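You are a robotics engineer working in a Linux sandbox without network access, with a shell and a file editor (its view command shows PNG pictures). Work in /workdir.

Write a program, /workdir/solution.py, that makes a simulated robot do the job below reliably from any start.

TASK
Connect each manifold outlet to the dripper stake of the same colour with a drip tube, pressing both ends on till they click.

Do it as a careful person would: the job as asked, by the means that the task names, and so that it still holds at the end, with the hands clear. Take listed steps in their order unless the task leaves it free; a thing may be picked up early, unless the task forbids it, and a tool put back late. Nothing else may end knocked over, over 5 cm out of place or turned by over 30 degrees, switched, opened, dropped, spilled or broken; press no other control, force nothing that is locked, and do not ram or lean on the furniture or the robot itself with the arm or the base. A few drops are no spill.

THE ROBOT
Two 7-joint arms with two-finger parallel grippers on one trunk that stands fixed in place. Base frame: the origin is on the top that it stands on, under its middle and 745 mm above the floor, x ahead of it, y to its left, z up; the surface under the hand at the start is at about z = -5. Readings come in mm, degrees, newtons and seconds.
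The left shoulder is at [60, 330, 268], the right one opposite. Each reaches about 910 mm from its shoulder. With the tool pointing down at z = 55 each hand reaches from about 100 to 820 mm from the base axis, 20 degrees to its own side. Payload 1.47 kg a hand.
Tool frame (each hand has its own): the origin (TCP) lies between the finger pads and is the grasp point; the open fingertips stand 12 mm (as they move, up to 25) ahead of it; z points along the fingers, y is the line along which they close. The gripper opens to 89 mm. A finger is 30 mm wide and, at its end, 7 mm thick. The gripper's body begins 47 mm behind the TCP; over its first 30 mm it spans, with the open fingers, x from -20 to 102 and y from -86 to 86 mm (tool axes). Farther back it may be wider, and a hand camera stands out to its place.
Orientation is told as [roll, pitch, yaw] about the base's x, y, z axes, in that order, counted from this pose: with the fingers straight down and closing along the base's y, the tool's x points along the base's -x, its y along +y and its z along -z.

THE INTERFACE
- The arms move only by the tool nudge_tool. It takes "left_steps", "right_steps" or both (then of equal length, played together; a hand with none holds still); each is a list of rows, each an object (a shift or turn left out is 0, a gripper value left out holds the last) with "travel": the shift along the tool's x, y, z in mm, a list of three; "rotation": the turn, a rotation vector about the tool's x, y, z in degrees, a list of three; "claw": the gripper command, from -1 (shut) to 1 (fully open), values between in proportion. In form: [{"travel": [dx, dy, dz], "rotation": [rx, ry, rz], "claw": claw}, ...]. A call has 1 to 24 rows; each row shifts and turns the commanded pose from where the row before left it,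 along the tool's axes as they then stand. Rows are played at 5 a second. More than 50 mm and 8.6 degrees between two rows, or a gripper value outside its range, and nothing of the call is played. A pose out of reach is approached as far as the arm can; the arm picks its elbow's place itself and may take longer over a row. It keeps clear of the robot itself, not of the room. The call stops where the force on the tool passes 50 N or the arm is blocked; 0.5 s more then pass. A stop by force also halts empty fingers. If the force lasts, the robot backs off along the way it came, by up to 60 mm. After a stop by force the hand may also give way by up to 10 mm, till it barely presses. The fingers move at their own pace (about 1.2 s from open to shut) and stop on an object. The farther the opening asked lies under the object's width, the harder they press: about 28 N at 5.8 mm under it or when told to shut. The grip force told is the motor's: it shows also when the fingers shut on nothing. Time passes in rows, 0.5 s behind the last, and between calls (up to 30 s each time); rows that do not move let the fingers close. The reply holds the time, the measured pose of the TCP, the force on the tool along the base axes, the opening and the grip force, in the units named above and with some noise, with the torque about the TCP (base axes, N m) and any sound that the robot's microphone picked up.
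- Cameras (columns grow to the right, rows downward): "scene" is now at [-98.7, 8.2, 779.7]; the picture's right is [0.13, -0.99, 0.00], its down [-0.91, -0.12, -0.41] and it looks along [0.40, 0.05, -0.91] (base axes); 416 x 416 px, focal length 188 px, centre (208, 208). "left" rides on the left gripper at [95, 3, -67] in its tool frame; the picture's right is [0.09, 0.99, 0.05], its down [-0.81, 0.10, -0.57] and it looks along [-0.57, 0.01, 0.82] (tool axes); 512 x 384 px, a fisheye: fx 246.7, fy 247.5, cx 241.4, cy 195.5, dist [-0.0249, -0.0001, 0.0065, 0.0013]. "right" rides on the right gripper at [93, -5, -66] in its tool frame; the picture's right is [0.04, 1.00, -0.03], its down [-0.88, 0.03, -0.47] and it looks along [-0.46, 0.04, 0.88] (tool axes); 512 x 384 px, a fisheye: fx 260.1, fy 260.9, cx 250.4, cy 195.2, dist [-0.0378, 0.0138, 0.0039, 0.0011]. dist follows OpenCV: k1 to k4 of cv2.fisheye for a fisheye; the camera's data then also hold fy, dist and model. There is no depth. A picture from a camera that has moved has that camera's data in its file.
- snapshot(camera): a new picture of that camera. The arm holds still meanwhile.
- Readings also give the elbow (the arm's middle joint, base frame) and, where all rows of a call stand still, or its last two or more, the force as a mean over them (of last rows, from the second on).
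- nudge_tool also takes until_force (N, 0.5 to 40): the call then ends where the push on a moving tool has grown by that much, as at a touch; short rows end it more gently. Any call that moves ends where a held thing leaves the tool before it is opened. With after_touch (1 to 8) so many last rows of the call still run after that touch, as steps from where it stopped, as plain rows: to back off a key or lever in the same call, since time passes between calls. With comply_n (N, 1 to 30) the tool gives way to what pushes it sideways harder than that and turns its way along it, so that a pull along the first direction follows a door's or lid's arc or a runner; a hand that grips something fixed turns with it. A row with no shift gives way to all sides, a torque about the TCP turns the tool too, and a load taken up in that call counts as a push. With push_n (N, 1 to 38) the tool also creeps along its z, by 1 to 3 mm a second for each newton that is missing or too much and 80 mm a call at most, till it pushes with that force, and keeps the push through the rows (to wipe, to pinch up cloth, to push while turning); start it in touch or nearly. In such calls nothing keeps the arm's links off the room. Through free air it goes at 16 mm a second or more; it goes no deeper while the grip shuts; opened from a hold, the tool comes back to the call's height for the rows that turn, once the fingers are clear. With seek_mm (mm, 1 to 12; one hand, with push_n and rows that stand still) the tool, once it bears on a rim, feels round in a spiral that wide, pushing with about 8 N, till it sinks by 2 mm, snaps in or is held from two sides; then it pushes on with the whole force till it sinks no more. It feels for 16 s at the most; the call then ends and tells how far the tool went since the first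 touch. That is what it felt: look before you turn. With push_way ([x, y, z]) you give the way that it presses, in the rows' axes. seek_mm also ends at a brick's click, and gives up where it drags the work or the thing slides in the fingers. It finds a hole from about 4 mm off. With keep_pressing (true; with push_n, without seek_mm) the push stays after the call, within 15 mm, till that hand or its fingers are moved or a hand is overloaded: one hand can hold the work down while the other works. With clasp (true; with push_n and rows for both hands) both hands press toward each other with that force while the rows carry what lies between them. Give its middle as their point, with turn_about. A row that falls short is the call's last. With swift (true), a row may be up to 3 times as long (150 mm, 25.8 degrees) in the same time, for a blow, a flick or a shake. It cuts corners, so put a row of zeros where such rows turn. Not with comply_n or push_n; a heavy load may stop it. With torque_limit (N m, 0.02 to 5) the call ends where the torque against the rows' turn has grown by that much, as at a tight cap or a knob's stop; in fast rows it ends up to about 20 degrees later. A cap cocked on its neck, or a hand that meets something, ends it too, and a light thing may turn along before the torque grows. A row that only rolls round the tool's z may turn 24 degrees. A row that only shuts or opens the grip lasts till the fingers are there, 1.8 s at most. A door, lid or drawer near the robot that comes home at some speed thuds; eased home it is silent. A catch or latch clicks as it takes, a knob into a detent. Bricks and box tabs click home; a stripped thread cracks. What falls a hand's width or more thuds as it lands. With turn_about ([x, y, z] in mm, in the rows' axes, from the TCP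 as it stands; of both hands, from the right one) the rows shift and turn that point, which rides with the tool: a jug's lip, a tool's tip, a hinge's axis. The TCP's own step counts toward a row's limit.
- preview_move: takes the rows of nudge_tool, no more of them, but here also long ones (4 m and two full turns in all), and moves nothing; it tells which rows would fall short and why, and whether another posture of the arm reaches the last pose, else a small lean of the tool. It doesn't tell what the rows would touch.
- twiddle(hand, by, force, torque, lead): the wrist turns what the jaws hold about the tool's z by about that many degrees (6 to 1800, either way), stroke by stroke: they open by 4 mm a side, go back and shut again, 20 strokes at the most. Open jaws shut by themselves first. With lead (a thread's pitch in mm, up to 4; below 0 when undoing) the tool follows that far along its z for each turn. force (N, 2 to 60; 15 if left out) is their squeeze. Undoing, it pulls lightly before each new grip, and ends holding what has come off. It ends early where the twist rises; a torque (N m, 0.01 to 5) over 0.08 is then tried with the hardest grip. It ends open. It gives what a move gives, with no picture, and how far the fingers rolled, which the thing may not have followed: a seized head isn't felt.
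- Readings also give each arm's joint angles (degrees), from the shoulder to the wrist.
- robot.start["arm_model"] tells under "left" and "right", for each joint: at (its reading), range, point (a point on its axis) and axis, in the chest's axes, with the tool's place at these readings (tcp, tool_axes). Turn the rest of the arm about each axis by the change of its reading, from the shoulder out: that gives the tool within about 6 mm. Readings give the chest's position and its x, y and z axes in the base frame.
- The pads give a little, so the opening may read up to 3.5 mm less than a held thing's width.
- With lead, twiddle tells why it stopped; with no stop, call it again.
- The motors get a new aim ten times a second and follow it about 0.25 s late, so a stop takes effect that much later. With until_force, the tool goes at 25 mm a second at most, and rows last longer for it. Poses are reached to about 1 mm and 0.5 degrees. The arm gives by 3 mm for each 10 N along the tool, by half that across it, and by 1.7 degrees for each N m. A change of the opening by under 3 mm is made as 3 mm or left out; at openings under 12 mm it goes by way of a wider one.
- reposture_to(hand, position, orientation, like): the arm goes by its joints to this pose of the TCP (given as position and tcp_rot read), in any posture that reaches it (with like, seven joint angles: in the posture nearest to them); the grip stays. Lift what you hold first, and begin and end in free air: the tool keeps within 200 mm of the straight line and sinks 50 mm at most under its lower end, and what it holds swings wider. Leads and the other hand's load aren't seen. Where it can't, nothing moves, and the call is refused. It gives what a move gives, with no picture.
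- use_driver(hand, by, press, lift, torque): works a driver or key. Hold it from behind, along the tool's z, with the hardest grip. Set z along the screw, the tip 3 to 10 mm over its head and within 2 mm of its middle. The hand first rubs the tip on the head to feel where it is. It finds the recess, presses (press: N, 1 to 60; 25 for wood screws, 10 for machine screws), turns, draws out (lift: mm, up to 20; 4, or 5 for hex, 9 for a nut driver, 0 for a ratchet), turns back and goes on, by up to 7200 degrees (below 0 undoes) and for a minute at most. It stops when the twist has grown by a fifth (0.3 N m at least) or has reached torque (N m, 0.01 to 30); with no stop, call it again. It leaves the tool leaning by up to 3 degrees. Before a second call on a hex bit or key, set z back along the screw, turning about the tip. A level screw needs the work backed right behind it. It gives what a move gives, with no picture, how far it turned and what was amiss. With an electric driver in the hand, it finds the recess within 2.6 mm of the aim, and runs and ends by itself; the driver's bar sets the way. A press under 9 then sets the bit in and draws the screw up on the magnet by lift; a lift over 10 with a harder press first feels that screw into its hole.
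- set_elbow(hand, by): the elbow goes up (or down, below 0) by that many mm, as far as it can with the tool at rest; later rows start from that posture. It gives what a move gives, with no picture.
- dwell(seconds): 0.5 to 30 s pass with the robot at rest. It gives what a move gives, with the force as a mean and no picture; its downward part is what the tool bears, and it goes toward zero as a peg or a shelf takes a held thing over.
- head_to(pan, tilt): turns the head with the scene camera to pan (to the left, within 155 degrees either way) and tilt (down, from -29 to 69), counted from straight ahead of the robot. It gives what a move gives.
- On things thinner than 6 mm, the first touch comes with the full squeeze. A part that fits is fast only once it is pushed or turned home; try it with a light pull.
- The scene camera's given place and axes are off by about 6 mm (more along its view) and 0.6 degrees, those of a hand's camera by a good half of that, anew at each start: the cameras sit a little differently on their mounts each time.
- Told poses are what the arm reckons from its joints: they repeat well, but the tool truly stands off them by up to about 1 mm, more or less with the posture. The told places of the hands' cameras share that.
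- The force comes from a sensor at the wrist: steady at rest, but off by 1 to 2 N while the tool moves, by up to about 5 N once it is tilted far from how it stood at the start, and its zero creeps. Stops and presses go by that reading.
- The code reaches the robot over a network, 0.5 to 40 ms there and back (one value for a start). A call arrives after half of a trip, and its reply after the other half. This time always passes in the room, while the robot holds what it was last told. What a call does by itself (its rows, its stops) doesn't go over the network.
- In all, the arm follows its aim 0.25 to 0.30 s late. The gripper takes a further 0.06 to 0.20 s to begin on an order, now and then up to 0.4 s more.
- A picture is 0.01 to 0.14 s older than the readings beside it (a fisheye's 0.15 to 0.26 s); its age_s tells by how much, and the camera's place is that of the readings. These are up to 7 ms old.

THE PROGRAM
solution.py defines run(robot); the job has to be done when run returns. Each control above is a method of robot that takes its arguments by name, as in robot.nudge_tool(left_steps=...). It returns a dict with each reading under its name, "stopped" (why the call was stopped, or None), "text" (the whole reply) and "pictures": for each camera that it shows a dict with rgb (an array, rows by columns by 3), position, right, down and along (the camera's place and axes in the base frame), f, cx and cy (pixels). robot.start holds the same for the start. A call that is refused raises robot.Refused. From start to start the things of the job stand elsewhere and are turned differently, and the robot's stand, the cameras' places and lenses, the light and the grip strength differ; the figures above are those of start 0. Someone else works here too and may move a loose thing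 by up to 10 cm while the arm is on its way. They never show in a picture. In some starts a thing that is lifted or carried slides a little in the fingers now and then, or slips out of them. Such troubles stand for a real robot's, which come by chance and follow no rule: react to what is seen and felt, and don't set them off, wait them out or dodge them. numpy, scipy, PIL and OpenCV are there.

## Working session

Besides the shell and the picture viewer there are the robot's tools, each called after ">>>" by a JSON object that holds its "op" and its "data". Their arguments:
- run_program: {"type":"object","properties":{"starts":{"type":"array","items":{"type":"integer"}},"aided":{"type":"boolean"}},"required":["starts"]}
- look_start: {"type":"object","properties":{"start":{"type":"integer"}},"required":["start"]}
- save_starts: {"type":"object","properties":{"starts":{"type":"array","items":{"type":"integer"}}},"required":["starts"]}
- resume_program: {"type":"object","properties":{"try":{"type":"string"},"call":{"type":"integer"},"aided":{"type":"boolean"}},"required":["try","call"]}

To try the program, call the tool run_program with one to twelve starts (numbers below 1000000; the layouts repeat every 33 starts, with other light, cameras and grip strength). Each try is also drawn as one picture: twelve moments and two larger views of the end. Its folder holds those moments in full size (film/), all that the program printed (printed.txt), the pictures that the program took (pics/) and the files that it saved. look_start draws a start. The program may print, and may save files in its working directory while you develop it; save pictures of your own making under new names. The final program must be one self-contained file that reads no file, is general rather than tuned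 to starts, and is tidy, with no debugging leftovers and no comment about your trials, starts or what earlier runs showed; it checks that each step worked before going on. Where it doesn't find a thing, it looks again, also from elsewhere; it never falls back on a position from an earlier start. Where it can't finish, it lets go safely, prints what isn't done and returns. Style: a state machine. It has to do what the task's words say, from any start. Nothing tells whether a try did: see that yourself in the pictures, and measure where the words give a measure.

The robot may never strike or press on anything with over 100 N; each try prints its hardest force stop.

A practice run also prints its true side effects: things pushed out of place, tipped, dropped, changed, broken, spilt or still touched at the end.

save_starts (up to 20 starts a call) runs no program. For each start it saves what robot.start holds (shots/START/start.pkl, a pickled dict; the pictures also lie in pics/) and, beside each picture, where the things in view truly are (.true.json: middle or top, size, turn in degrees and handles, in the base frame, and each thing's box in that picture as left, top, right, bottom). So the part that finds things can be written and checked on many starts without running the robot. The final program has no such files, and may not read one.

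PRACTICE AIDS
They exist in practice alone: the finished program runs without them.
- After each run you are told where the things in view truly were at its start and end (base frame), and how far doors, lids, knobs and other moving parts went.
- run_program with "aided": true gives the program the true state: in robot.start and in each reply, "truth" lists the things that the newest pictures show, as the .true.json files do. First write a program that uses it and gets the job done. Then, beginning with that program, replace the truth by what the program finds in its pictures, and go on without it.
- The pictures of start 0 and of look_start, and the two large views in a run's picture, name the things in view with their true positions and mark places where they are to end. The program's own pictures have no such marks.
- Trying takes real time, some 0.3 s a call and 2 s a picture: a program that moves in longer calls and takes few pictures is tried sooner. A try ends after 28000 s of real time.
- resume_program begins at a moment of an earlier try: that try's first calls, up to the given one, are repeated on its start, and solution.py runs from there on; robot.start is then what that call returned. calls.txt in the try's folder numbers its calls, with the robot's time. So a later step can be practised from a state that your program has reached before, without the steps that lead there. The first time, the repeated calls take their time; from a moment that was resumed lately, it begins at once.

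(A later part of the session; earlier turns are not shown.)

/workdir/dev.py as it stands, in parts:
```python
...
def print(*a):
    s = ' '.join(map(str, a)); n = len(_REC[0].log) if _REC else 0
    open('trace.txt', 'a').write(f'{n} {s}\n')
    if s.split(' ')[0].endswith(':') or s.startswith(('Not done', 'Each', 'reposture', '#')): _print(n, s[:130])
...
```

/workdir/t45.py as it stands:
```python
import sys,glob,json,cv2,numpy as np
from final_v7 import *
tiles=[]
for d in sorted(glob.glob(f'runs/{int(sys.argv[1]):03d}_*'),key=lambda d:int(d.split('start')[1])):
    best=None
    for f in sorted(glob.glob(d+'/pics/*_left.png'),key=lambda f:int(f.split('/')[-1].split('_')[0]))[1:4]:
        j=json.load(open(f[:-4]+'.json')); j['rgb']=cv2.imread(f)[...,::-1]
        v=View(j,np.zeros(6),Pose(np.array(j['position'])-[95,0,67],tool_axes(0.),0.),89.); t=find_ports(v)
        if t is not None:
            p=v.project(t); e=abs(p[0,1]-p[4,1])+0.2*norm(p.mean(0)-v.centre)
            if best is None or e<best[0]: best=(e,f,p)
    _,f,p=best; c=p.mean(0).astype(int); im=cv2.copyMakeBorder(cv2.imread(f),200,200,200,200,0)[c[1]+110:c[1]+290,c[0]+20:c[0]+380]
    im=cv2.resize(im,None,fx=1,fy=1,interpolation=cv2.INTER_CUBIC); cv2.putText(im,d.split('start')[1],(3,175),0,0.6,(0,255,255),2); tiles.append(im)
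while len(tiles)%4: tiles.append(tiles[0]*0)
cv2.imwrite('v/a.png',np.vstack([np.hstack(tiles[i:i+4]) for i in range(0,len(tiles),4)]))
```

View /workdir/v/a.png

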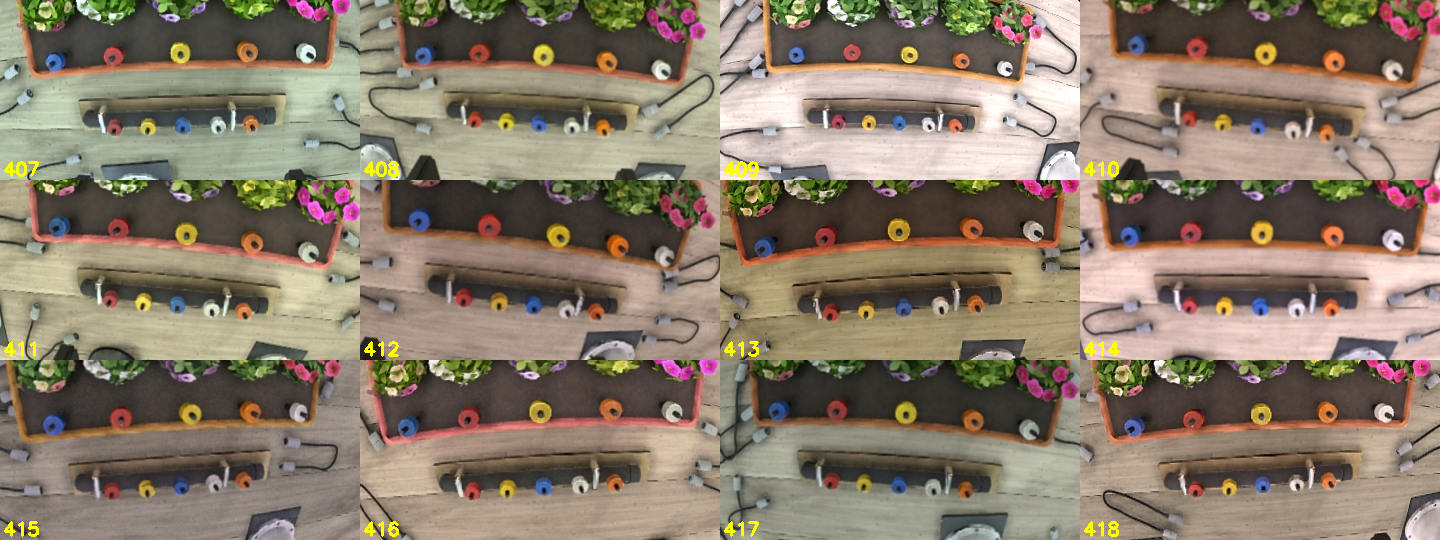

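>>> {"op": "run_program", "data": {"starts": [419,420,421,422,423,424,425,426,427,439,472,442]}}

```text
start 419: the program ran to its end; ended at 934 s after 802 calls; force stops 0; side effects: none; picture: runs/049_start419/film.png
truly, at the start (base frame, mm): drip tube middle [353.0, 301.0, -2.0]; tube connector middle [263.0, 279.0, -1.0], turned -66.0 degrees; tube connector middle [302.0, 240.0, -1.0], turned -73.0 degrees; drip tube middle [287.0, 198.0, 1.0]; tube connector middle [272.0, 112.0, 0.0], turned 79.0 degrees; tube connector middle [316.0, 120.0, 0.0], turned 75.0 degrees; drip tube middle [434.0, 249.0, -5.0]; tube connector middle [416.0, 156.0, -1.0], turned 11.0 degrees; tube connector middle [479.0, 176.0, -1.0], turned 5.0 degrees; drip tube middle [205.0, -379.0, -5.0]; tube connector middle [154.0, -309.0, -1.0], turned 76.0 degrees; tube connector middle [197.0, -291.0, -1.0], turned 24.0 degrees; drip tube middle [542.0, -374.0, -5.0]; tube connector middle [508.0, -294.0, -1.0], turned 171.0 degrees; tube connector middle [585.0, -287.0, -1.0], turned -5.0 degrees; white daisy plant middle [715.0, 384.0, 150.0], turned -5.0 degrees
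truly, at the end (base frame, mm): drip tube middle [310.0, -22.0, 164.0]; tube connector middle [374.0, -36.0, 106.0], turned 110.0 degrees; tube connector middle [259.0, 0.0, 64.0], turned 106.0 degrees; drip tube middle [303.0, -24.0, 150.0]; tube connector middle [381.0, 39.0, 106.0], turned 80.0 degrees; tube connector middle [250.0, -99.0, 64.0], turned 6.0 degrees; drip tube middle [307.0, -67.0, 163.0]; tube connector middle [254.0, -49.0, 64.0], turned -107.0 degrees; tube connector middle [367.0, -110.0, 106.0], turned -71.0 degrees; drip tube middle [287.0, -208.0, 159.0]; tube connector middle [245.0, -149.0, 64.0], turned -129.0 degrees; tube connector middle [353.0, -260.0, 106.0], turned -125.0 degrees; drip tube middle [284.0, -204.0, 160.0]; tube connector middle [240.0, -199.0, 64.0], turned -160.0 degrees; tube connector middle [360.0, -185.0, 106.0], turned -125.0 degrees; lobelia plant middle [616.0, -668.0, 111.0], turned -5.0 degrees
take: the right hand has lost its connector
take: the right hand has lost its connector
Each outlet is connected to its stake.

start 420: the program ran to its end; ended at 903 s after 823 calls; force stops 0; side effects: none; picture: runs/049_start420/film.png
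truly, at the start (base frame, mm): drip tube middle [146.0, 458.0, -2.0]; tube connector middle [157.0, 370.0, 2.0], turned 179.0 degrees; tube connector middle [212.0, 395.0, 2.0], turned -152.0 degrees; drip tube middle [367.0, 452.0, -3.0]; tube connector middle [264.0, 451.0, 2.0], turned -74.0 degrees; tube connector middle [341.0, 356.0, 2.0], turned 145.0 degrees; drip tube middle [516.0, 350.0, -2.0]; tube connector middle [585.0, 295.0, 2.0], turned 87.0 degrees; tube connector middle [606.0, 343.0, 2.0], turned -113.0 degrees; drip tube middle [203.0, -211.0, -3.0]; tube connector middle [115.0, -177.0, 2.0], turned -132.0 degrees; tube connector middle [195.0, -113.0, 2.0], turned -172.0 degrees; drip tube middle [366.0, -317.0, -2.0]; tube connector middle [347.0, -224.0, 2.0], turned 23.0 degrees; tube connector middle [411.0, -250.0, 2.0], turned -14.0 degrees
truly, at the end (base frame, mm): drip tube middle [285.0, -5.0, 161.0]; tube connector middle [354.0, -50.0, 108.0], turned 72.0 degrees; tube connector middle [241.0, 55.0, 66.0], turned 87.0 degrees; drip tube middle [292.0, 186.0, 164.0]; tube connector middle [365.0, 174.0, 107.0], turned 96.0 degrees; tube connector middle [249.0, 205.0, 66.0], turned 132.0 degrees; drip tube middle [302.0, 169.0, 156.0]; tube connector middle [369.0, 249.0, 107.0], turned 97.0 degrees; tube connector middle [244.0, 105.0, 66.0], turned 95.0 degrees; drip tube middle [283.0, -2.0, 161.0]; tube connector middle [238.0, 5.0, 67.0], turned -93.0 degrees; tube connector middle [358.0, 24.0, 107.0], turned -112.0 degrees; drip tube middle [293.0, 108.0, 158.0]; tube connector middle [247.0, 155.0, 67.0], turned -56.0 degrees; tube connector middle [361.0, 99.0, 107.0], turned -106.0 degrees; lobelia plant middle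 [636.0, -447.0, 113.0], turned -3.0 degrees
take: the left hand has lost its connector
Each outlet is connected to its stake.

start 421: the program ran to its end; ended at 891 s after 759 calls; force stops 0; side effects: none; picture: runs/049_start421/film.png
truly, at the start (base frame, mm): drip tube middle [260.0, 323.0, 3.0]; tube connector middle [194.0, 251.0, 7.0], turned -23.0 degrees; tube connector middle [301.0, 232.0, 7.0], turned -172.0 degrees; drip tube middle [353.0, 372.0, 3.0]; tube connector middle [315.0, 289.0, 7.0], turned 6.0 degrees; tube connector middle [393.0, 286.0, 7.0], turned -171.0 degrees; drip tube middle [436.0, 348.0, 3.0]; tube connector middle [419.0, 257.0, 7.0], turned 4.0 degrees; tube connector middle [490.0, 274.0, 7.0], turned -157.0 degrees; drip tube middle [226.0, -309.0, 3.0]; tube connector middle [248.0, -221.0, 7.0], turned 146.0 degrees; tube connector middle [309.0, -266.0, 7.0], turned -45.0 degrees; drip tube middle [407.0, -375.0, 3.0]; tube connector middle [328.0, -342.0, 7.0], turned -153.0 degrees; tube connector middle [396.0, -272.0, 7.0], turned 12.0 degrees; white daisy plant middle [659.0, 507.0, 158.0], turned -1.0 degrees
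truly, at the end (base frame, mm): drip tube middle [284.0, 67.0, 163.0]; tube connector middle [229.0, -8.0, 72.0], turned -90.0 degrees; tube connector middle [351.0, 138.0, 114.0], turned -67.0 degrees; drip tube middle [278.0, 96.0, 169.0]; tube connector middle [232.0, 92.0, 73.0], turned -93.0 degrees; tube connector middle [349.0, 64.0, 114.0], turned -67.0 degrees; drip tube middle [286.0, 40.0, 165.0]; tube connector middle [230.0, 42.0, 72.0], turned -112.0 degrees; tube connector middle [347.0, -11.0, 114.0], turned -67.0 degrees; drip tube middle [275.0, -109.0, 168.0]; tube connector middle [228.0, -58.0, 73.0], turned -89.0 degrees; tube connector middle [344.0, -161.0, 114.0], turned -112.0 degrees; drip tube middle [279.0, -85.0, 171.0]; tube connector middle [346.0, -86.0, 114.0], turned 84.0 degrees; tube connector middle [227.0, -108.0, 73.0], turned 55.0 degrees; lobelia plant middle [636.0, -549.0, 118.0], turned -1.0 degrees
take: the left hand has lost its connector
Each outlet is connected to its stake.

start 422: the program ran to its end; ended at 947 s after 928 calls; force stops 0; side effects: none; picture: runs/049_start422/film.png
truly, at the start (base frame, mm): drip tube middle [134.0, 179.0, 2.0]; tube connector middle [147.0, 96.0, 7.0], turned -157.0 degrees; tube connector middle [168.0, 98.0, 7.0], turned 17.0 degrees; drip tube middle [190.0, 151.0, 6.0]; tube connector middle [240.0, 65.0, 7.0], turned 39.0 degrees; tube connector middle [284.0, 156.0, 7.0], turned 74.0 degrees; drip tube middle [455.0, 165.0, 2.0]; tube connector middle [470.0, 72.0, 7.0], turned 25.0 degrees; tube connector middle [525.0, 110.0, 7.0], turned 36.0 degrees; drip tube middle [419.0, -473.0, 4.0]; tube connector middle [328.0, -474.0, 7.0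], turned 72.0 degrees; tube connector middle [369.0, -389.0, 8.0], turned 4.0 degrees; drip tube middle [451.0, -439.0, 2.0]; tube connector middle [514.0, -381.0, 7.0], turned 88.0 degrees; tube connector middle [531.0, -408.0, 7.0], turned 116.0 degrees; white daisy plant middle [519.0, 431.0, 158.0], turned 14.0 degrees
truly, at the end (base frame, mm): drip tube middle [259.0, -63.0, 169.0]; tube connector middle [215.0, -81.0, 73.0], turned -132.0 degrees; tube connector middle [336.0, -77.0, 115.0], turned -81.0 degrees; drip tube middle [313.0, -249.0, 170.0]; tube connector middle [251.0, -227.0, 73.0], turned -138.0 degrees; tube connector middle [389.0, -295.0, 115.0], turned -61.0 degrees; drip tube middle [313.0, -259.0, 173.0]; tube connector middle [263.0, -275.0, 73.0], turned -7.0 degrees; tube connector middle [372.0, -222.0, 115.0], turned -35.0 degrees; drip tube middle [286.0, -137.0, 173.0]; tube connector middle [227.0, -129.0, 73.0], turned -94.0 degrees; tube connector middle [354.0, -150.0, 115.0], turned -70.0 degrees; drip tube middle [271.0, -90.0, 162.0]; tube connector middle [318.0, -4.0, 115.0], turned 114.0 degrees; tube connector middle [239.0, -178.0, 73.0], turned 65.0 degrees; white daisy plant middle [519.0, 431.0, 158.0], turned 14.0 degrees
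Each outlet is connected to its stake.

start 423: the program ran to its end; ended at 824 s after 718 calls; force stops 0; side effects: none; picture: runs/049_start423/film.png
truly, at the start (base frame, mm): drip tube middle [66.0, 151.0, -3.0]; tube connector middle [150.0, 100.0, 1.0], turned 69.0 degrees; tube connector middle [146.0, 202.0, 1.0], turned -75.0 degrees; drip tube middle [337.0, 323.0, -3.0]; tube connector middle [272.0, 259.0, 1.0], turned -26.0 degrees; tube connector middle [326.0, 238.0, 1.0], turned 146.0 degrees; drip tube middle [463.0, 417.0, -3.0]; tube connector middle [462.0, 329.0, 1.0], turned 15.0 degrees; tube connector middle [505.0, 342.0, 1.0], turned 14.0 degrees; drip tube middle [187.0, -329.0, -3.0]; tube connector middle [157.0, -231.0, 1.0], turned -178.0 degrees; tube connector middle [272.0, -277.0, 1.0], turned -41.0 degrees; drip tube middle [407.0, -352.0, -3.0]; tube connector middle [391.0, -252.0, 1.0], turned 173.0 degrees; tube connector middle [493.0, -305.0, 1.0], turned -44.0 degrees; white daisy plant middle [596.0, 561.0, 152.0], turned 7.0 degrees
truly, at the end (base frame, mm): drip tube middle [301.0, 60.0, 155.0]; tube connector middle [346.0, 152.0, 107.0], turned 90.0 degrees; tube connector middle [248.0, -12.0, 66.0], turned 128.0 degrees; drip tube middle [294.0, 38.0, 159.0]; tube connector middle [365.0, 3.0, 107.0], turned 98.0 degrees; tube connector middle [241.0, 38.0, 66.0], turned 70.0 degrees; drip tube middle [282.0, 76.0, 165.0]; tube connector middle [355.0, 78.0, 107.0], turned 106.0 degrees; tube connector middle [235.0, 88.0, 66.0], turned 85.0 degrees; drip tube middle [309.0, -111.0, 160.0]; tube connector middle [254.0, -61.0, 66.0], turned -88.0 degrees; tube connector middle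 [384.0, -145.0, 107.0], turned -105.0 degrees; drip tube middle [307.0, -110.0, 161.0]; tube connector middle [261.0, -111.0, 66.0], turned -87.0 degrees; tube connector middle [374.0, -71.0, 107.0], turned -105.0 degrees; white daisy plant middle [596.0, 561.0, 152.0], turned 7.0 degrees
Each outlet is connected to its stake.

start 424: the program ran to its end; ended at 956 s after 864 calls; force stops 0; side effects: none; picture: runs/049_start424/film.png
truly, at the start (base frame, mm): drip tube middle [41.0, 189.0, 0.0]; tube connector middle [64.0, 110.0, 4.0], turned -133.0 degrees; tube connector middle [95.0, 119.0, 4.0], turned -159.0 degrees; drip tube middle [276.0, 306.0, 0.0]; tube connector middle [241.0, 224.0, 4.0], turned -164.0 degrees; tube connector middle [308.0, 222.0, 4.0], turned 169.0 degrees; drip tube middle [476.0, 192.0, 0.0]; tube connector middle [383.0, 156.0, 4.0], turned -52.0 degrees; tube connector middle [486.0, 91.0, 4.0], turned 170.0 degrees; drip tube middle [164.0, -523.0, 0.0]; tube connector middle [150.0, -437.0, 4.0], turned -157.0 degrees; tube connector middle [200.0, -448.0, 4.0], turned 170.0 degrees; drip tube middle [509.0, -389.0, 0.0]; tube connector middle [414.0, -396.0, 4.0], turned -106.0 degrees; tube connector middle [469.0, -293.0, 4.0], turned 34.0 degrees
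truly, at the end (base frame, mm): drip tube middle [250.0, -47.0, 158.0]; tube connector middle [307.0, 37.0, 110.0], turned 92.0 degrees; tube connector middle [197.0, -119.0, 69.0], turned 66.0 degrees; drip tube middle [249.0, -205.0, 168.0]; tube connector middle [202.0, -219.0, 69.0], turned -64.0 degrees; tube connector middle [319.0, -187.0, 110.0], turned -31.0 degrees; drip tube middle [247.0, -66.0, 160.0]; tube connector middle [194.0, -69.0, 69.0], turned -77.0 degrees; tube connector middle [315.0, -112.0, 110.0], turned -63.0 degrees; drip tube middle [268.0, -195.0, 159.0]; tube connector middle [322.0, -262.0, 110.0], turned 79.0 degrees; tube connector middle [199.0, -168.0, 69.0], turned 2.0 degrees; drip tube middle [235.0, -30.0, 166.0]; tube connector middle [192.0, -19.0, 69.0], turned -67.0 degrees; tube connector middle [310.0, -37.0, 110.0], turned -63.0 degrees; white daisy plant middle [586.0, 428.0, 155.0], turned 3.0 degrees
Each outlet is connected to its stake.

start 425: the program ran to its end; ended at 849 s after 733 calls; force stops 0; side effects: none; picture: runs/049_start425/film.png
truly, at the start (base frame, mm): drip tube middle [237.0, 221.0, 3.0]; tube connector middle [145.0, 220.0, 4.0], turned 120.0 degrees; tube connector middle [189.0, 136.0, 4.0], turned 131.0 degrees; drip tube middle [299.0, 221.0, 0.0]; tube connector middle [277.0, 127.0, 4.0], turned -6.0 degrees; tube connector middle [356.0, 152.0, 4.0], turned 28.0 degrees; drip tube middle [461.0, 258.0, 0.0]; tube connector middle [379.0, 208.0, 4.0], turned -38.0 degrees; tube connector middle [474.0, 160.0, 4.0], turned 171.0 degrees; drip tube middle [324.0, -465.0, 0.0]; tube connector middle [291.0, -384.0, 4.0], turned -7.0 degrees; tube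 connector middle [358.0, -378.0, 4.0], turned -1.0 degrees; drip tube middle [420.0, -465.0, 0.0]; tube connector middle [395.0, -375.0, 4.0], turned 179.0 degrees; tube connector middle [464.0, -388.0, 4.0], turned 163.0 degrees
truly, at the end (base frame, mm): drip tube middle [281.0, -54.0, 161.0]; tube connector middle [221.0, -63.0, 69.0], turned -87.0 degrees; tube connector middle [346.0, -92.0, 110.0], turned -59.0 degrees; drip tube middle [268.0, -26.0, 158.0]; tube connector middle [230.0, -112.0, 69.0], turned -90.0 degrees; tube connector middle [321.0, 56.0, 110.0], turned -76.0 degrees; drip tube middle [257.0, 0.0, 164.0]; tube connector middle [213.0, -13.0, 69.0], turned -71.0 degrees; tube connector middle [334.0, -18.0, 110.0], turned -57.0 degrees; drip tube middle [293.0, -197.0, 166.0]; tube connector middle [358.0, -166.0, 110.0], turned 93.0 degrees; tube connector middle [246.0, -210.0, 69.0], turned 54.0 degrees; drip tube middle [296.0, -202.0, 165.0]; tube connector middle [238.0, -161.0, 69.0], turned -113.0 degrees; tube connector middle [371.0, -240.0, 110.0], turned -104.0 degrees; white daisy plant middle [555.0, 474.0, 156.0], turned 10.0 degrees
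Each outlet is connected to its stake.

start 426: the program ran to its end; ended at 864 s after 768 calls; force stops 0; side effects: none; picture: runs/049_start426/film.png
truly, at the start (base frame, mm): drip tube middle [79.0, 159.0, 2.0]; tube connector middle [123.0, 83.0, 6.0], turned 33.0 degrees; tube connector middle [154.0, 114.0, 6.0], turned -131.0 degrees; drip tube middle [228.0, 229.0, 2.0]; tube connector middle [185.0, 140.0, 7.0], turned -152.0 degrees; tube connector middle [301.0, 157.0, 6.0], turned -162.0 degrees; drip tube middle [551.0, 169.0, 2.0]; tube connector middle [518.0, 81.0, 6.0], turned -7.0 degrees; tube connector middle [599.0, 89.0, 6.0], turned -165.0 degrees; drip tube middle [364.0, -494.0, 2.0]; tube connector middle [326.0, -416.0, 6.0], turned -169.0 degrees; tube connector middle [382.0, -405.0, 6.0], turned 6.0 degrees; drip tube middle [539.0, -331.0, 2.0]; tube connector middle [529.0, -244.0, 6.0], turned -14.0 degrees; tube connector middle [581.0, -252.0, 6.0], turned -18.0 degrees; white daisy plant middle [573.0, 486.0, 158.0], turned 10.0 degrees
truly, at the end (base frame, mm): drip tube middle [292.0, -22.0, 162.0]; tube connector middle [255.0, -104.0, 72.0], turned -98.0 degrees; tube connector middle [344.0, 64.0, 113.0], turned -64.0 degrees; drip tube middle [300.0, -78.0, 169.0]; tube connector middle [371.0, -83.0, 113.0], turned 93.0 degrees; tube connector middle [246.0, -54.0, 72.0], turned 53.0 degrees; drip tube middle [281.0, -7.0, 169.0]; tube connector middle [357.0, -9.0, 113.0], turned 106.0 degrees; tube connector middle [237.0, -5.0, 72.0], turned 117.0 degrees; drip tube middle [318.0, -174.0, 171.0]; tube connector middle [384.0, -157.0, 113.0], turned 91.0 degrees; tube connector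 middle [273.0, -202.0, 72.0], turned 61.0 degrees; drip tube middle [318.0, -195.0, 167.0]; tube connector middle [263.0, -153.0, 72.0], turned -106.0 degrees; tube connector middle [397.0, -230.0, 113.0], turned -103.0 degrees; white daisy plant middle [573.0, 486.0, 158.0], turned 10.0 degrees
Each outlet is connected to its stake.

start 427: the program ran to its end; ended at 1030 s after 915 calls; force stops 0; side effects: none; picture: runs/049_start427/film.png
truly, at the start (base frame, mm): drip tube middle [102.0, 160.0, -6.0]; tube connector middle [70.0, 63.0, -1.0], turned -1.0 degrees; tube connector middle [185.0, 103.0, -1.0], turned -145.0 degrees; drip tube middle [323.0, 350.0, -6.0]; tube connector middle [274.0, 276.0, -1.0], turned 48.0 degrees; tube connector middle [316.0, 262.0, -1.0], turned 139.0 degrees; drip tube middle [460.0, 274.0, -6.0]; tube connector middle [500.0, 192.0, -1.0], turned 54.0 degrees; tube connector middle [538.0, 234.0, -1.0], turned -147.0 degrees; drip tube middle [298.0, -328.0, -6.0]; tube connector middle [216.0, -288.0, -1.0], turned -135.0 degrees; tube connector middle [262.0, -248.0, -1.0], turned 47.0 degrees; drip tube middle [597.0, -162.0, -6.0]; tube connector middle [508.0, -150.0, -1.0], turned -118.0 degrees; tube connector middle [539.0, -91.0, -1.0], turned 59.0 degrees; white daisy plant middle [608.0, 533.0, 149.0], turned 6.0 degrees
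truly, at the end (base frame, mm): drip tube middle [290.0, 49.0, 156.0]; tube connector middle [245.0, -29.0, 65.0], turned 21.0 degrees; tube connector middle [346.0, 131.0, 107.0], turned 51.0 degrees; drip tube middle [301.0, -132.0, 160.0]; tube connector middle [376.0, -167.0, 107.0], turned 82.0 degrees; tube connector middle [249.0, -79.0, 65.0], turned 97.0 degrees; drip tube middle [293.0, 18.0, 158.0]; tube connector middle [239.0, 20.0, 65.0], turned -85.0 degrees; tube connector middle [361.0, -18.0, 107.0], turned -54.0 degrees; drip tube middle [277.0, 79.0, 160.0]; tube connector middle [354.0, 57.0, 106.0], turned 112.0 degrees; tube connector middle [234.0, 70.0, 65.0], turned 76.0 degrees; drip tube middle [300.0, -129.0, 161.0]; tube connector middle [254.0, -129.0, 65.0], turned -107.0 degrees; tube connector middle [369.0, -93.0, 106.0], turned -109.0 degrees; white daisy plant middle [608.0, 533.0, 149.0], turned 6.0 degrees
Each outlet is connected to its stake.

start 439: the program ran to its end; ended at 1044 s after 1098 calls; force stops 0; side effects: none; picture: runs/049_start439/film.png
truly, at the start (base frame, mm): drip tube middle [169.0, 11.0, -5.0]; tube connector middle [122.0, -73.0, 0.0], turned -13.0 degrees; tube connector middle [216.0, -71.0, 0.0], turned -170.0 degrees; drip tube middle [237.0, 151.0, -5.0]; tube connector middle [229.0, 55.0, 0.0], turned 11.0 degrees; tube connector middle [310.0, 95.0, 0.0], turned -149.0 degrees; drip tube middle [444.0, 67.0, -5.0]; tube connector middle [444.0, -30.0, 0.0], turned 19.0 degrees; tube connector middle [533.0, 26.0, 0.0], turned -131.0 degrees; drip tube middle [103.0, -586.0, -5.0]; tube connector middle [91.0, -492.0, 0.0], turned 171.0 degrees; tube connector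 middle [177.0, -526.0, 0.0], turned -38.0 degrees; drip tube middle [318.0, -641.0, -5.0]; tube connector middle [310.0, -556.0, 0.0], turned 125.0 degrees; tube connector middle [354.0, -561.0, 0.0], turned -5.0 degrees
truly, at the end (base frame, mm): drip tube middle [261.0, -353.0, 164.0]; tube connector middle [327.0, -337.0, 106.0], turned 129.0 degrees; tube connector middle [209.0, -360.0, 65.0], turned 165.0 degrees; drip tube middle [252.0, -381.0, 133.0]; tube connector middle [210.0, -311.0, 65.0], turned 2.0 degrees; tube connector middle [327.0, -412.0, 106.0], turned -40.0 degrees; drip tube middle [273.0, -220.0, 161.0]; tube connector middle [212.0, -211.0, 65.0], turned 171.0 degrees; tube connector middle [328.0, -262.0, 106.0], turned -108.0 degrees; drip tube middle [265.0, -186.0, 152.0]; tube connector middle [329.0, -113.0, 106.0], turned 106.0 degrees; tube connector middle [210.0, -261.0, 65.0], turned 32.0 degrees; drip tube middle [257.0, -157.0, 160.0]; tube connector middle [329.0, -187.0, 106.0], turned 106.0 degrees; tube connector middle [211.0, -162.0, 65.0], turned 48.0 degrees; white daisy plant middle [633.0, 259.0, 151.0], turned -1.0 degrees
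press: the connector did not click on
Each outlet is connected to its stake.

start 472: the program ran to its end; ended at 908 s after 979 calls; force stops 0; side effects: none; picture: runs/049_start472/film.png
truly, at the start (base frame, mm): drip tube middle [169.0, 11.0, -5.0]; tube connector middle [122.0, -73.0, 0.0], turned -13.0 degrees; tube connector middle [216.0, -71.0, 0.0], turned -170.0 degrees; drip tube middle [237.0, 151.0, -5.0]; tube connector middle [229.0, 55.0, 0.0], turned 11.0 degrees; tube connector middle [310.0, 95.0, 0.0], turned -149.0 degrees; drip tube middle [444.0, 67.0, -5.0]; tube connector middle [444.0, -30.0, 0.0], turned 19.0 degrees; tube connector middle [533.0, 26.0, 0.0], turned -131.0 degrees; drip tube middle [103.0, -586.0, -5.0]; tube connector middle [91.0, -492.0, 0.0], turned 171.0 degrees; tube connector middle [177.0, -526.0, 0.0], turned -38.0 degrees; drip tube middle [318.0, -641.0, -5.0]; tube connector middle [310.0, -556.0, 0.0], turned 125.0 degrees; tube connector middle [354.0, -561.0, 0.0], turned -5.0 degrees
truly, at the end (base frame, mm): drip tube middle [270.0, -224.0, 162.0]; tube connector middle [328.0, -262.0, 106.0], turned 91.0 degrees; tube connector middle [212.0, -211.0, 65.0], turned 36.0 degrees; drip tube middle [254.0, -382.0, 137.0]; tube connector middle [327.0, -412.0, 106.0], turned 128.0 degrees; tube connector middle [210.0, -311.0, 65.0], turned -177.0 degrees; drip tube middle [255.0, -350.0, 163.0]; tube connector middle [209.0, -361.0, 65.0], turned -10.0 degrees; tube connector middle [327.0, -338.0, 106.0], turned -40.0 degrees; drip tube middle [265.0, -187.0, 152.0]; tube connector middle [329.0, -113.0, 106.0], turned 107.0 degrees; tube connector middle [210.0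, -262.0, 65.0], turned 33.0 degrees; drip tube middle [256.0, -157.0, 160.0]; tube connector middle [329.0, -187.0, 106.0], turned 104.0 degrees; tube connector middle [211.0, -161.0, 65.0], turned 50.0 degrees; white daisy plant middle [633.0, 259.0, 151.0], turned -1.0 degrees
Each outlet is connected to its stake.

start 442: the program ran to its end; ended at 1065 s after 907 calls; force stops 0; side effects: none; picture: runs/049_start442/film.png
truly, at the start (base frame, mm): drip tube middle [208.0, 452.0, -2.0]; tube connector middle [148.0, 379.0, 2.0], turned -12.0 degrees; tube connector middle [235.0, 361.0, 2.0], turned 172.0 degrees; drip tube middle [354.0, 433.0, 2.0]; tube connector middle [352.0, 351.0, 3.0], turned -148.0 degrees; tube connector middle [372.0, 354.0, 2.0], turned -164.0 degrees; drip tube middle [434.0, 421.0, -2.0]; tube connector middle [459.0, 338.0, 2.0], turned 95.0 degrees; tube connector middle [496.0, 359.0, 2.0], turned -152.0 degrees; drip tube middle [202.0, -220.0, -2.0]; tube connector middle [207.0, -131.0, 2.0], turned 150.0 degrees; tube connector middle [256.0, -151.0, 2.0], turned 152.0 degrees; drip tube middle [354.0, -253.0, -2.0]; tube connector middle [326.0, -161.0, 2.0], turned 8.0 degrees; tube connector middle [418.0, -185.0, 2.0], turned -25.0 degrees
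truly, at the end (base frame, mm): drip tube middle [293.0, 206.0, 162.0]; tube connector middle [249.0, 213.0, 66.0], turned -32.0 degrees; tube connector middle [363.0, 172.0, 107.0], turned -68.0 degrees; drip tube middle [263.0, 4.0, 159.0]; tube connector middle [229.0, 64.0, 66.0], turned -26.0 degrees; tube connector middle [333.0, -51.0, 107.0], turned -92.0 degrees; drip tube middle [299.0, 180.0, 156.0]; tube connector middle [236.0, 113.0, 66.0], turned -85.0 degrees; tube connector middle [372.0, 246.0, 107.0], turned -67.0 degrees; drip tube middle [271.0, 12.0, 165.0]; tube connector middle [223.0, 14.0, 66.0], turned -112.0 degrees; tube connector middle [343.0, 24.0, 107.0], turned -121.0 degrees; drip tube middle [296.0, 155.0, 159.0]; tube connector middle [353.0, 98.0, 107.0], turned 70.0 degrees; tube connector middle [242.0, 163.0, 67.0], turned 100.0 degrees; lobelia plant middle [581.0, -469.0, 114.0], turned -8.0 degrees
take: the hanging connector is out of reach
take: the hanging connector is out of reach
take: the hanging connector is out of reach
Each outlet is connected to its stake.
```

```bash
cd /workdir && python - <<'E'
# (stake y, outlet y) of each tube, from the true end positions
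P={407:[(66,177),(215,276),(364,227),(140,127),(290,326)],408:[(-45,1),(105,-49),(31,51),(-194,-99),(-119,-149)],
409:[(173,213),(-51,64),(247,114),(24,14),(98,163)],410:[(201,85),(128,181),(55,133),(-17,-12),(-90,36)],
411:[(73,-93),(-224,-143),(-76,-43),(-2,6),(-150,-192)],412:[(-158,-96),(-232,-245),(-306,-195),(-83,-46),(-8,-146)],
413:[(-150,-108),(-300,-207),(-75,-58),(-1,-157),(-225,-257)],414:[(52,-112),(-97,-63),(-171,-212),(-23,-13),(-246,-162)],
415:[(-106,-55),(-31,-5),(44,-105),(-180,-204),(-256,-155)],416:[(208,262),(281,166),(-9,118),(63,69),(136,214)],
417:[(-201,-140),(-126,-90),(-276,-289),(-52,-189),(-350,-239)],418:[(-123,-12),(26,88),(101,137),(-49,-62),(175,38)],
419:[(-36,0),(39,-99),(-110,-49),(-260,-149),(-185,-199)],420:[(-50,55),(174,205),(249,105),(24,5),(99,155)],
421:[(138,-8),(64,92),(-11,42),(-161,-58),(-86,-108)],422:[(-77,-81),(-295,-227),(-222,-275),(-150,-129),(-4,-178)],
423:[(152,-12),(3,38),(78,88),(-145,-61),(-71,-111)],424:[(37,-119),(-187,-219),(-112,-69),(-262,-168),(-37,-19)],
425:[(-92,-63),(56,-112),(-18,-13),(-166,-210),(-240,-161)],426:[(64,-104),(-83,-54),(-9,-5),(-157,-202),(-230,-153)],
427:[(131,-29),(-167,-79),(-18,20),(57,70),(-93,-129)],439:[(-337,-360),(-412,-311),(-262,-211),(-113,-261),(-187,-162)],
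472:[(-262,-211),(-412,-311),(-338,-361),(-113,-262),(-187,-161)],442:[(172,213),(-51,64),(246,113),(24,14),(98,163)]}
ok=[[sorted((o for _,o in p),reverse=True).index(o) for _,o in sorted(p,reverse=True)]==[2,0,1,4,3] for p in P.values()]
print(sum(ok),len(ok))
E
python t45.py 049; md5sum solution.py final_v10.py runs/049_start442/solution.py
echo "tries with a retry: $(grep -L '^[a-z_]*: ' runs/04[789]_*/printed.txt | wc -l) without, $(grep -l '^[a-z_]*: ' runs/04[789]_*/printed.txt | wc -l) with"; cat runs/04[789]_*/printed.txt | sed 's/\[.*//; s/left\|right/X/' | sort | uniq -c
```

```text
24 24
700f40b993da4594a4c91be5923a43d2  solution.py
700f40b993da4594a4c91be5923a43d2  final_v10.py
700f40b993da4594a4c91be5923a43d2  runs/049_start442/solution.py
tries with a retry: 22 without, 14 with
     36 Each outlet is connected to its stake.
      2 bring: the ports are out of reach
      3 hold_out: the X hand fell short of 
      1 press: the connector did not click on
      1 seat: the connector did not find its barb
      8 take: the X hand has lost its connector
      3 take: the hanging connector is not where it was seen
     10 take: the hanging connector is out of reach
```

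View /workdir/v/a.png

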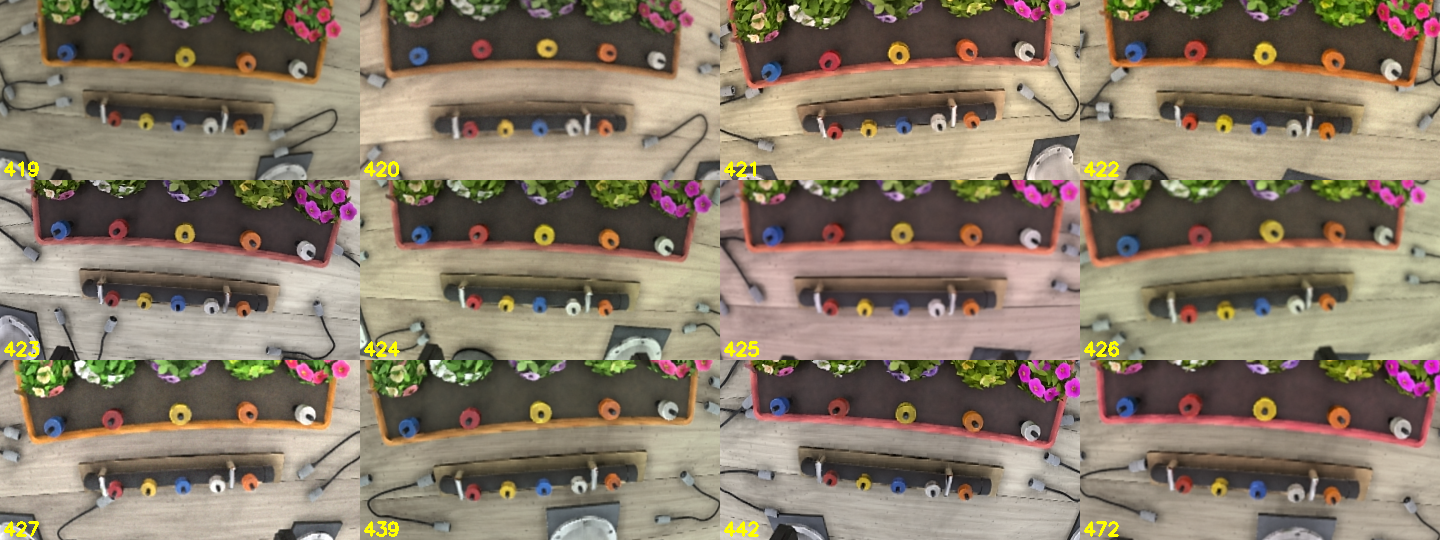

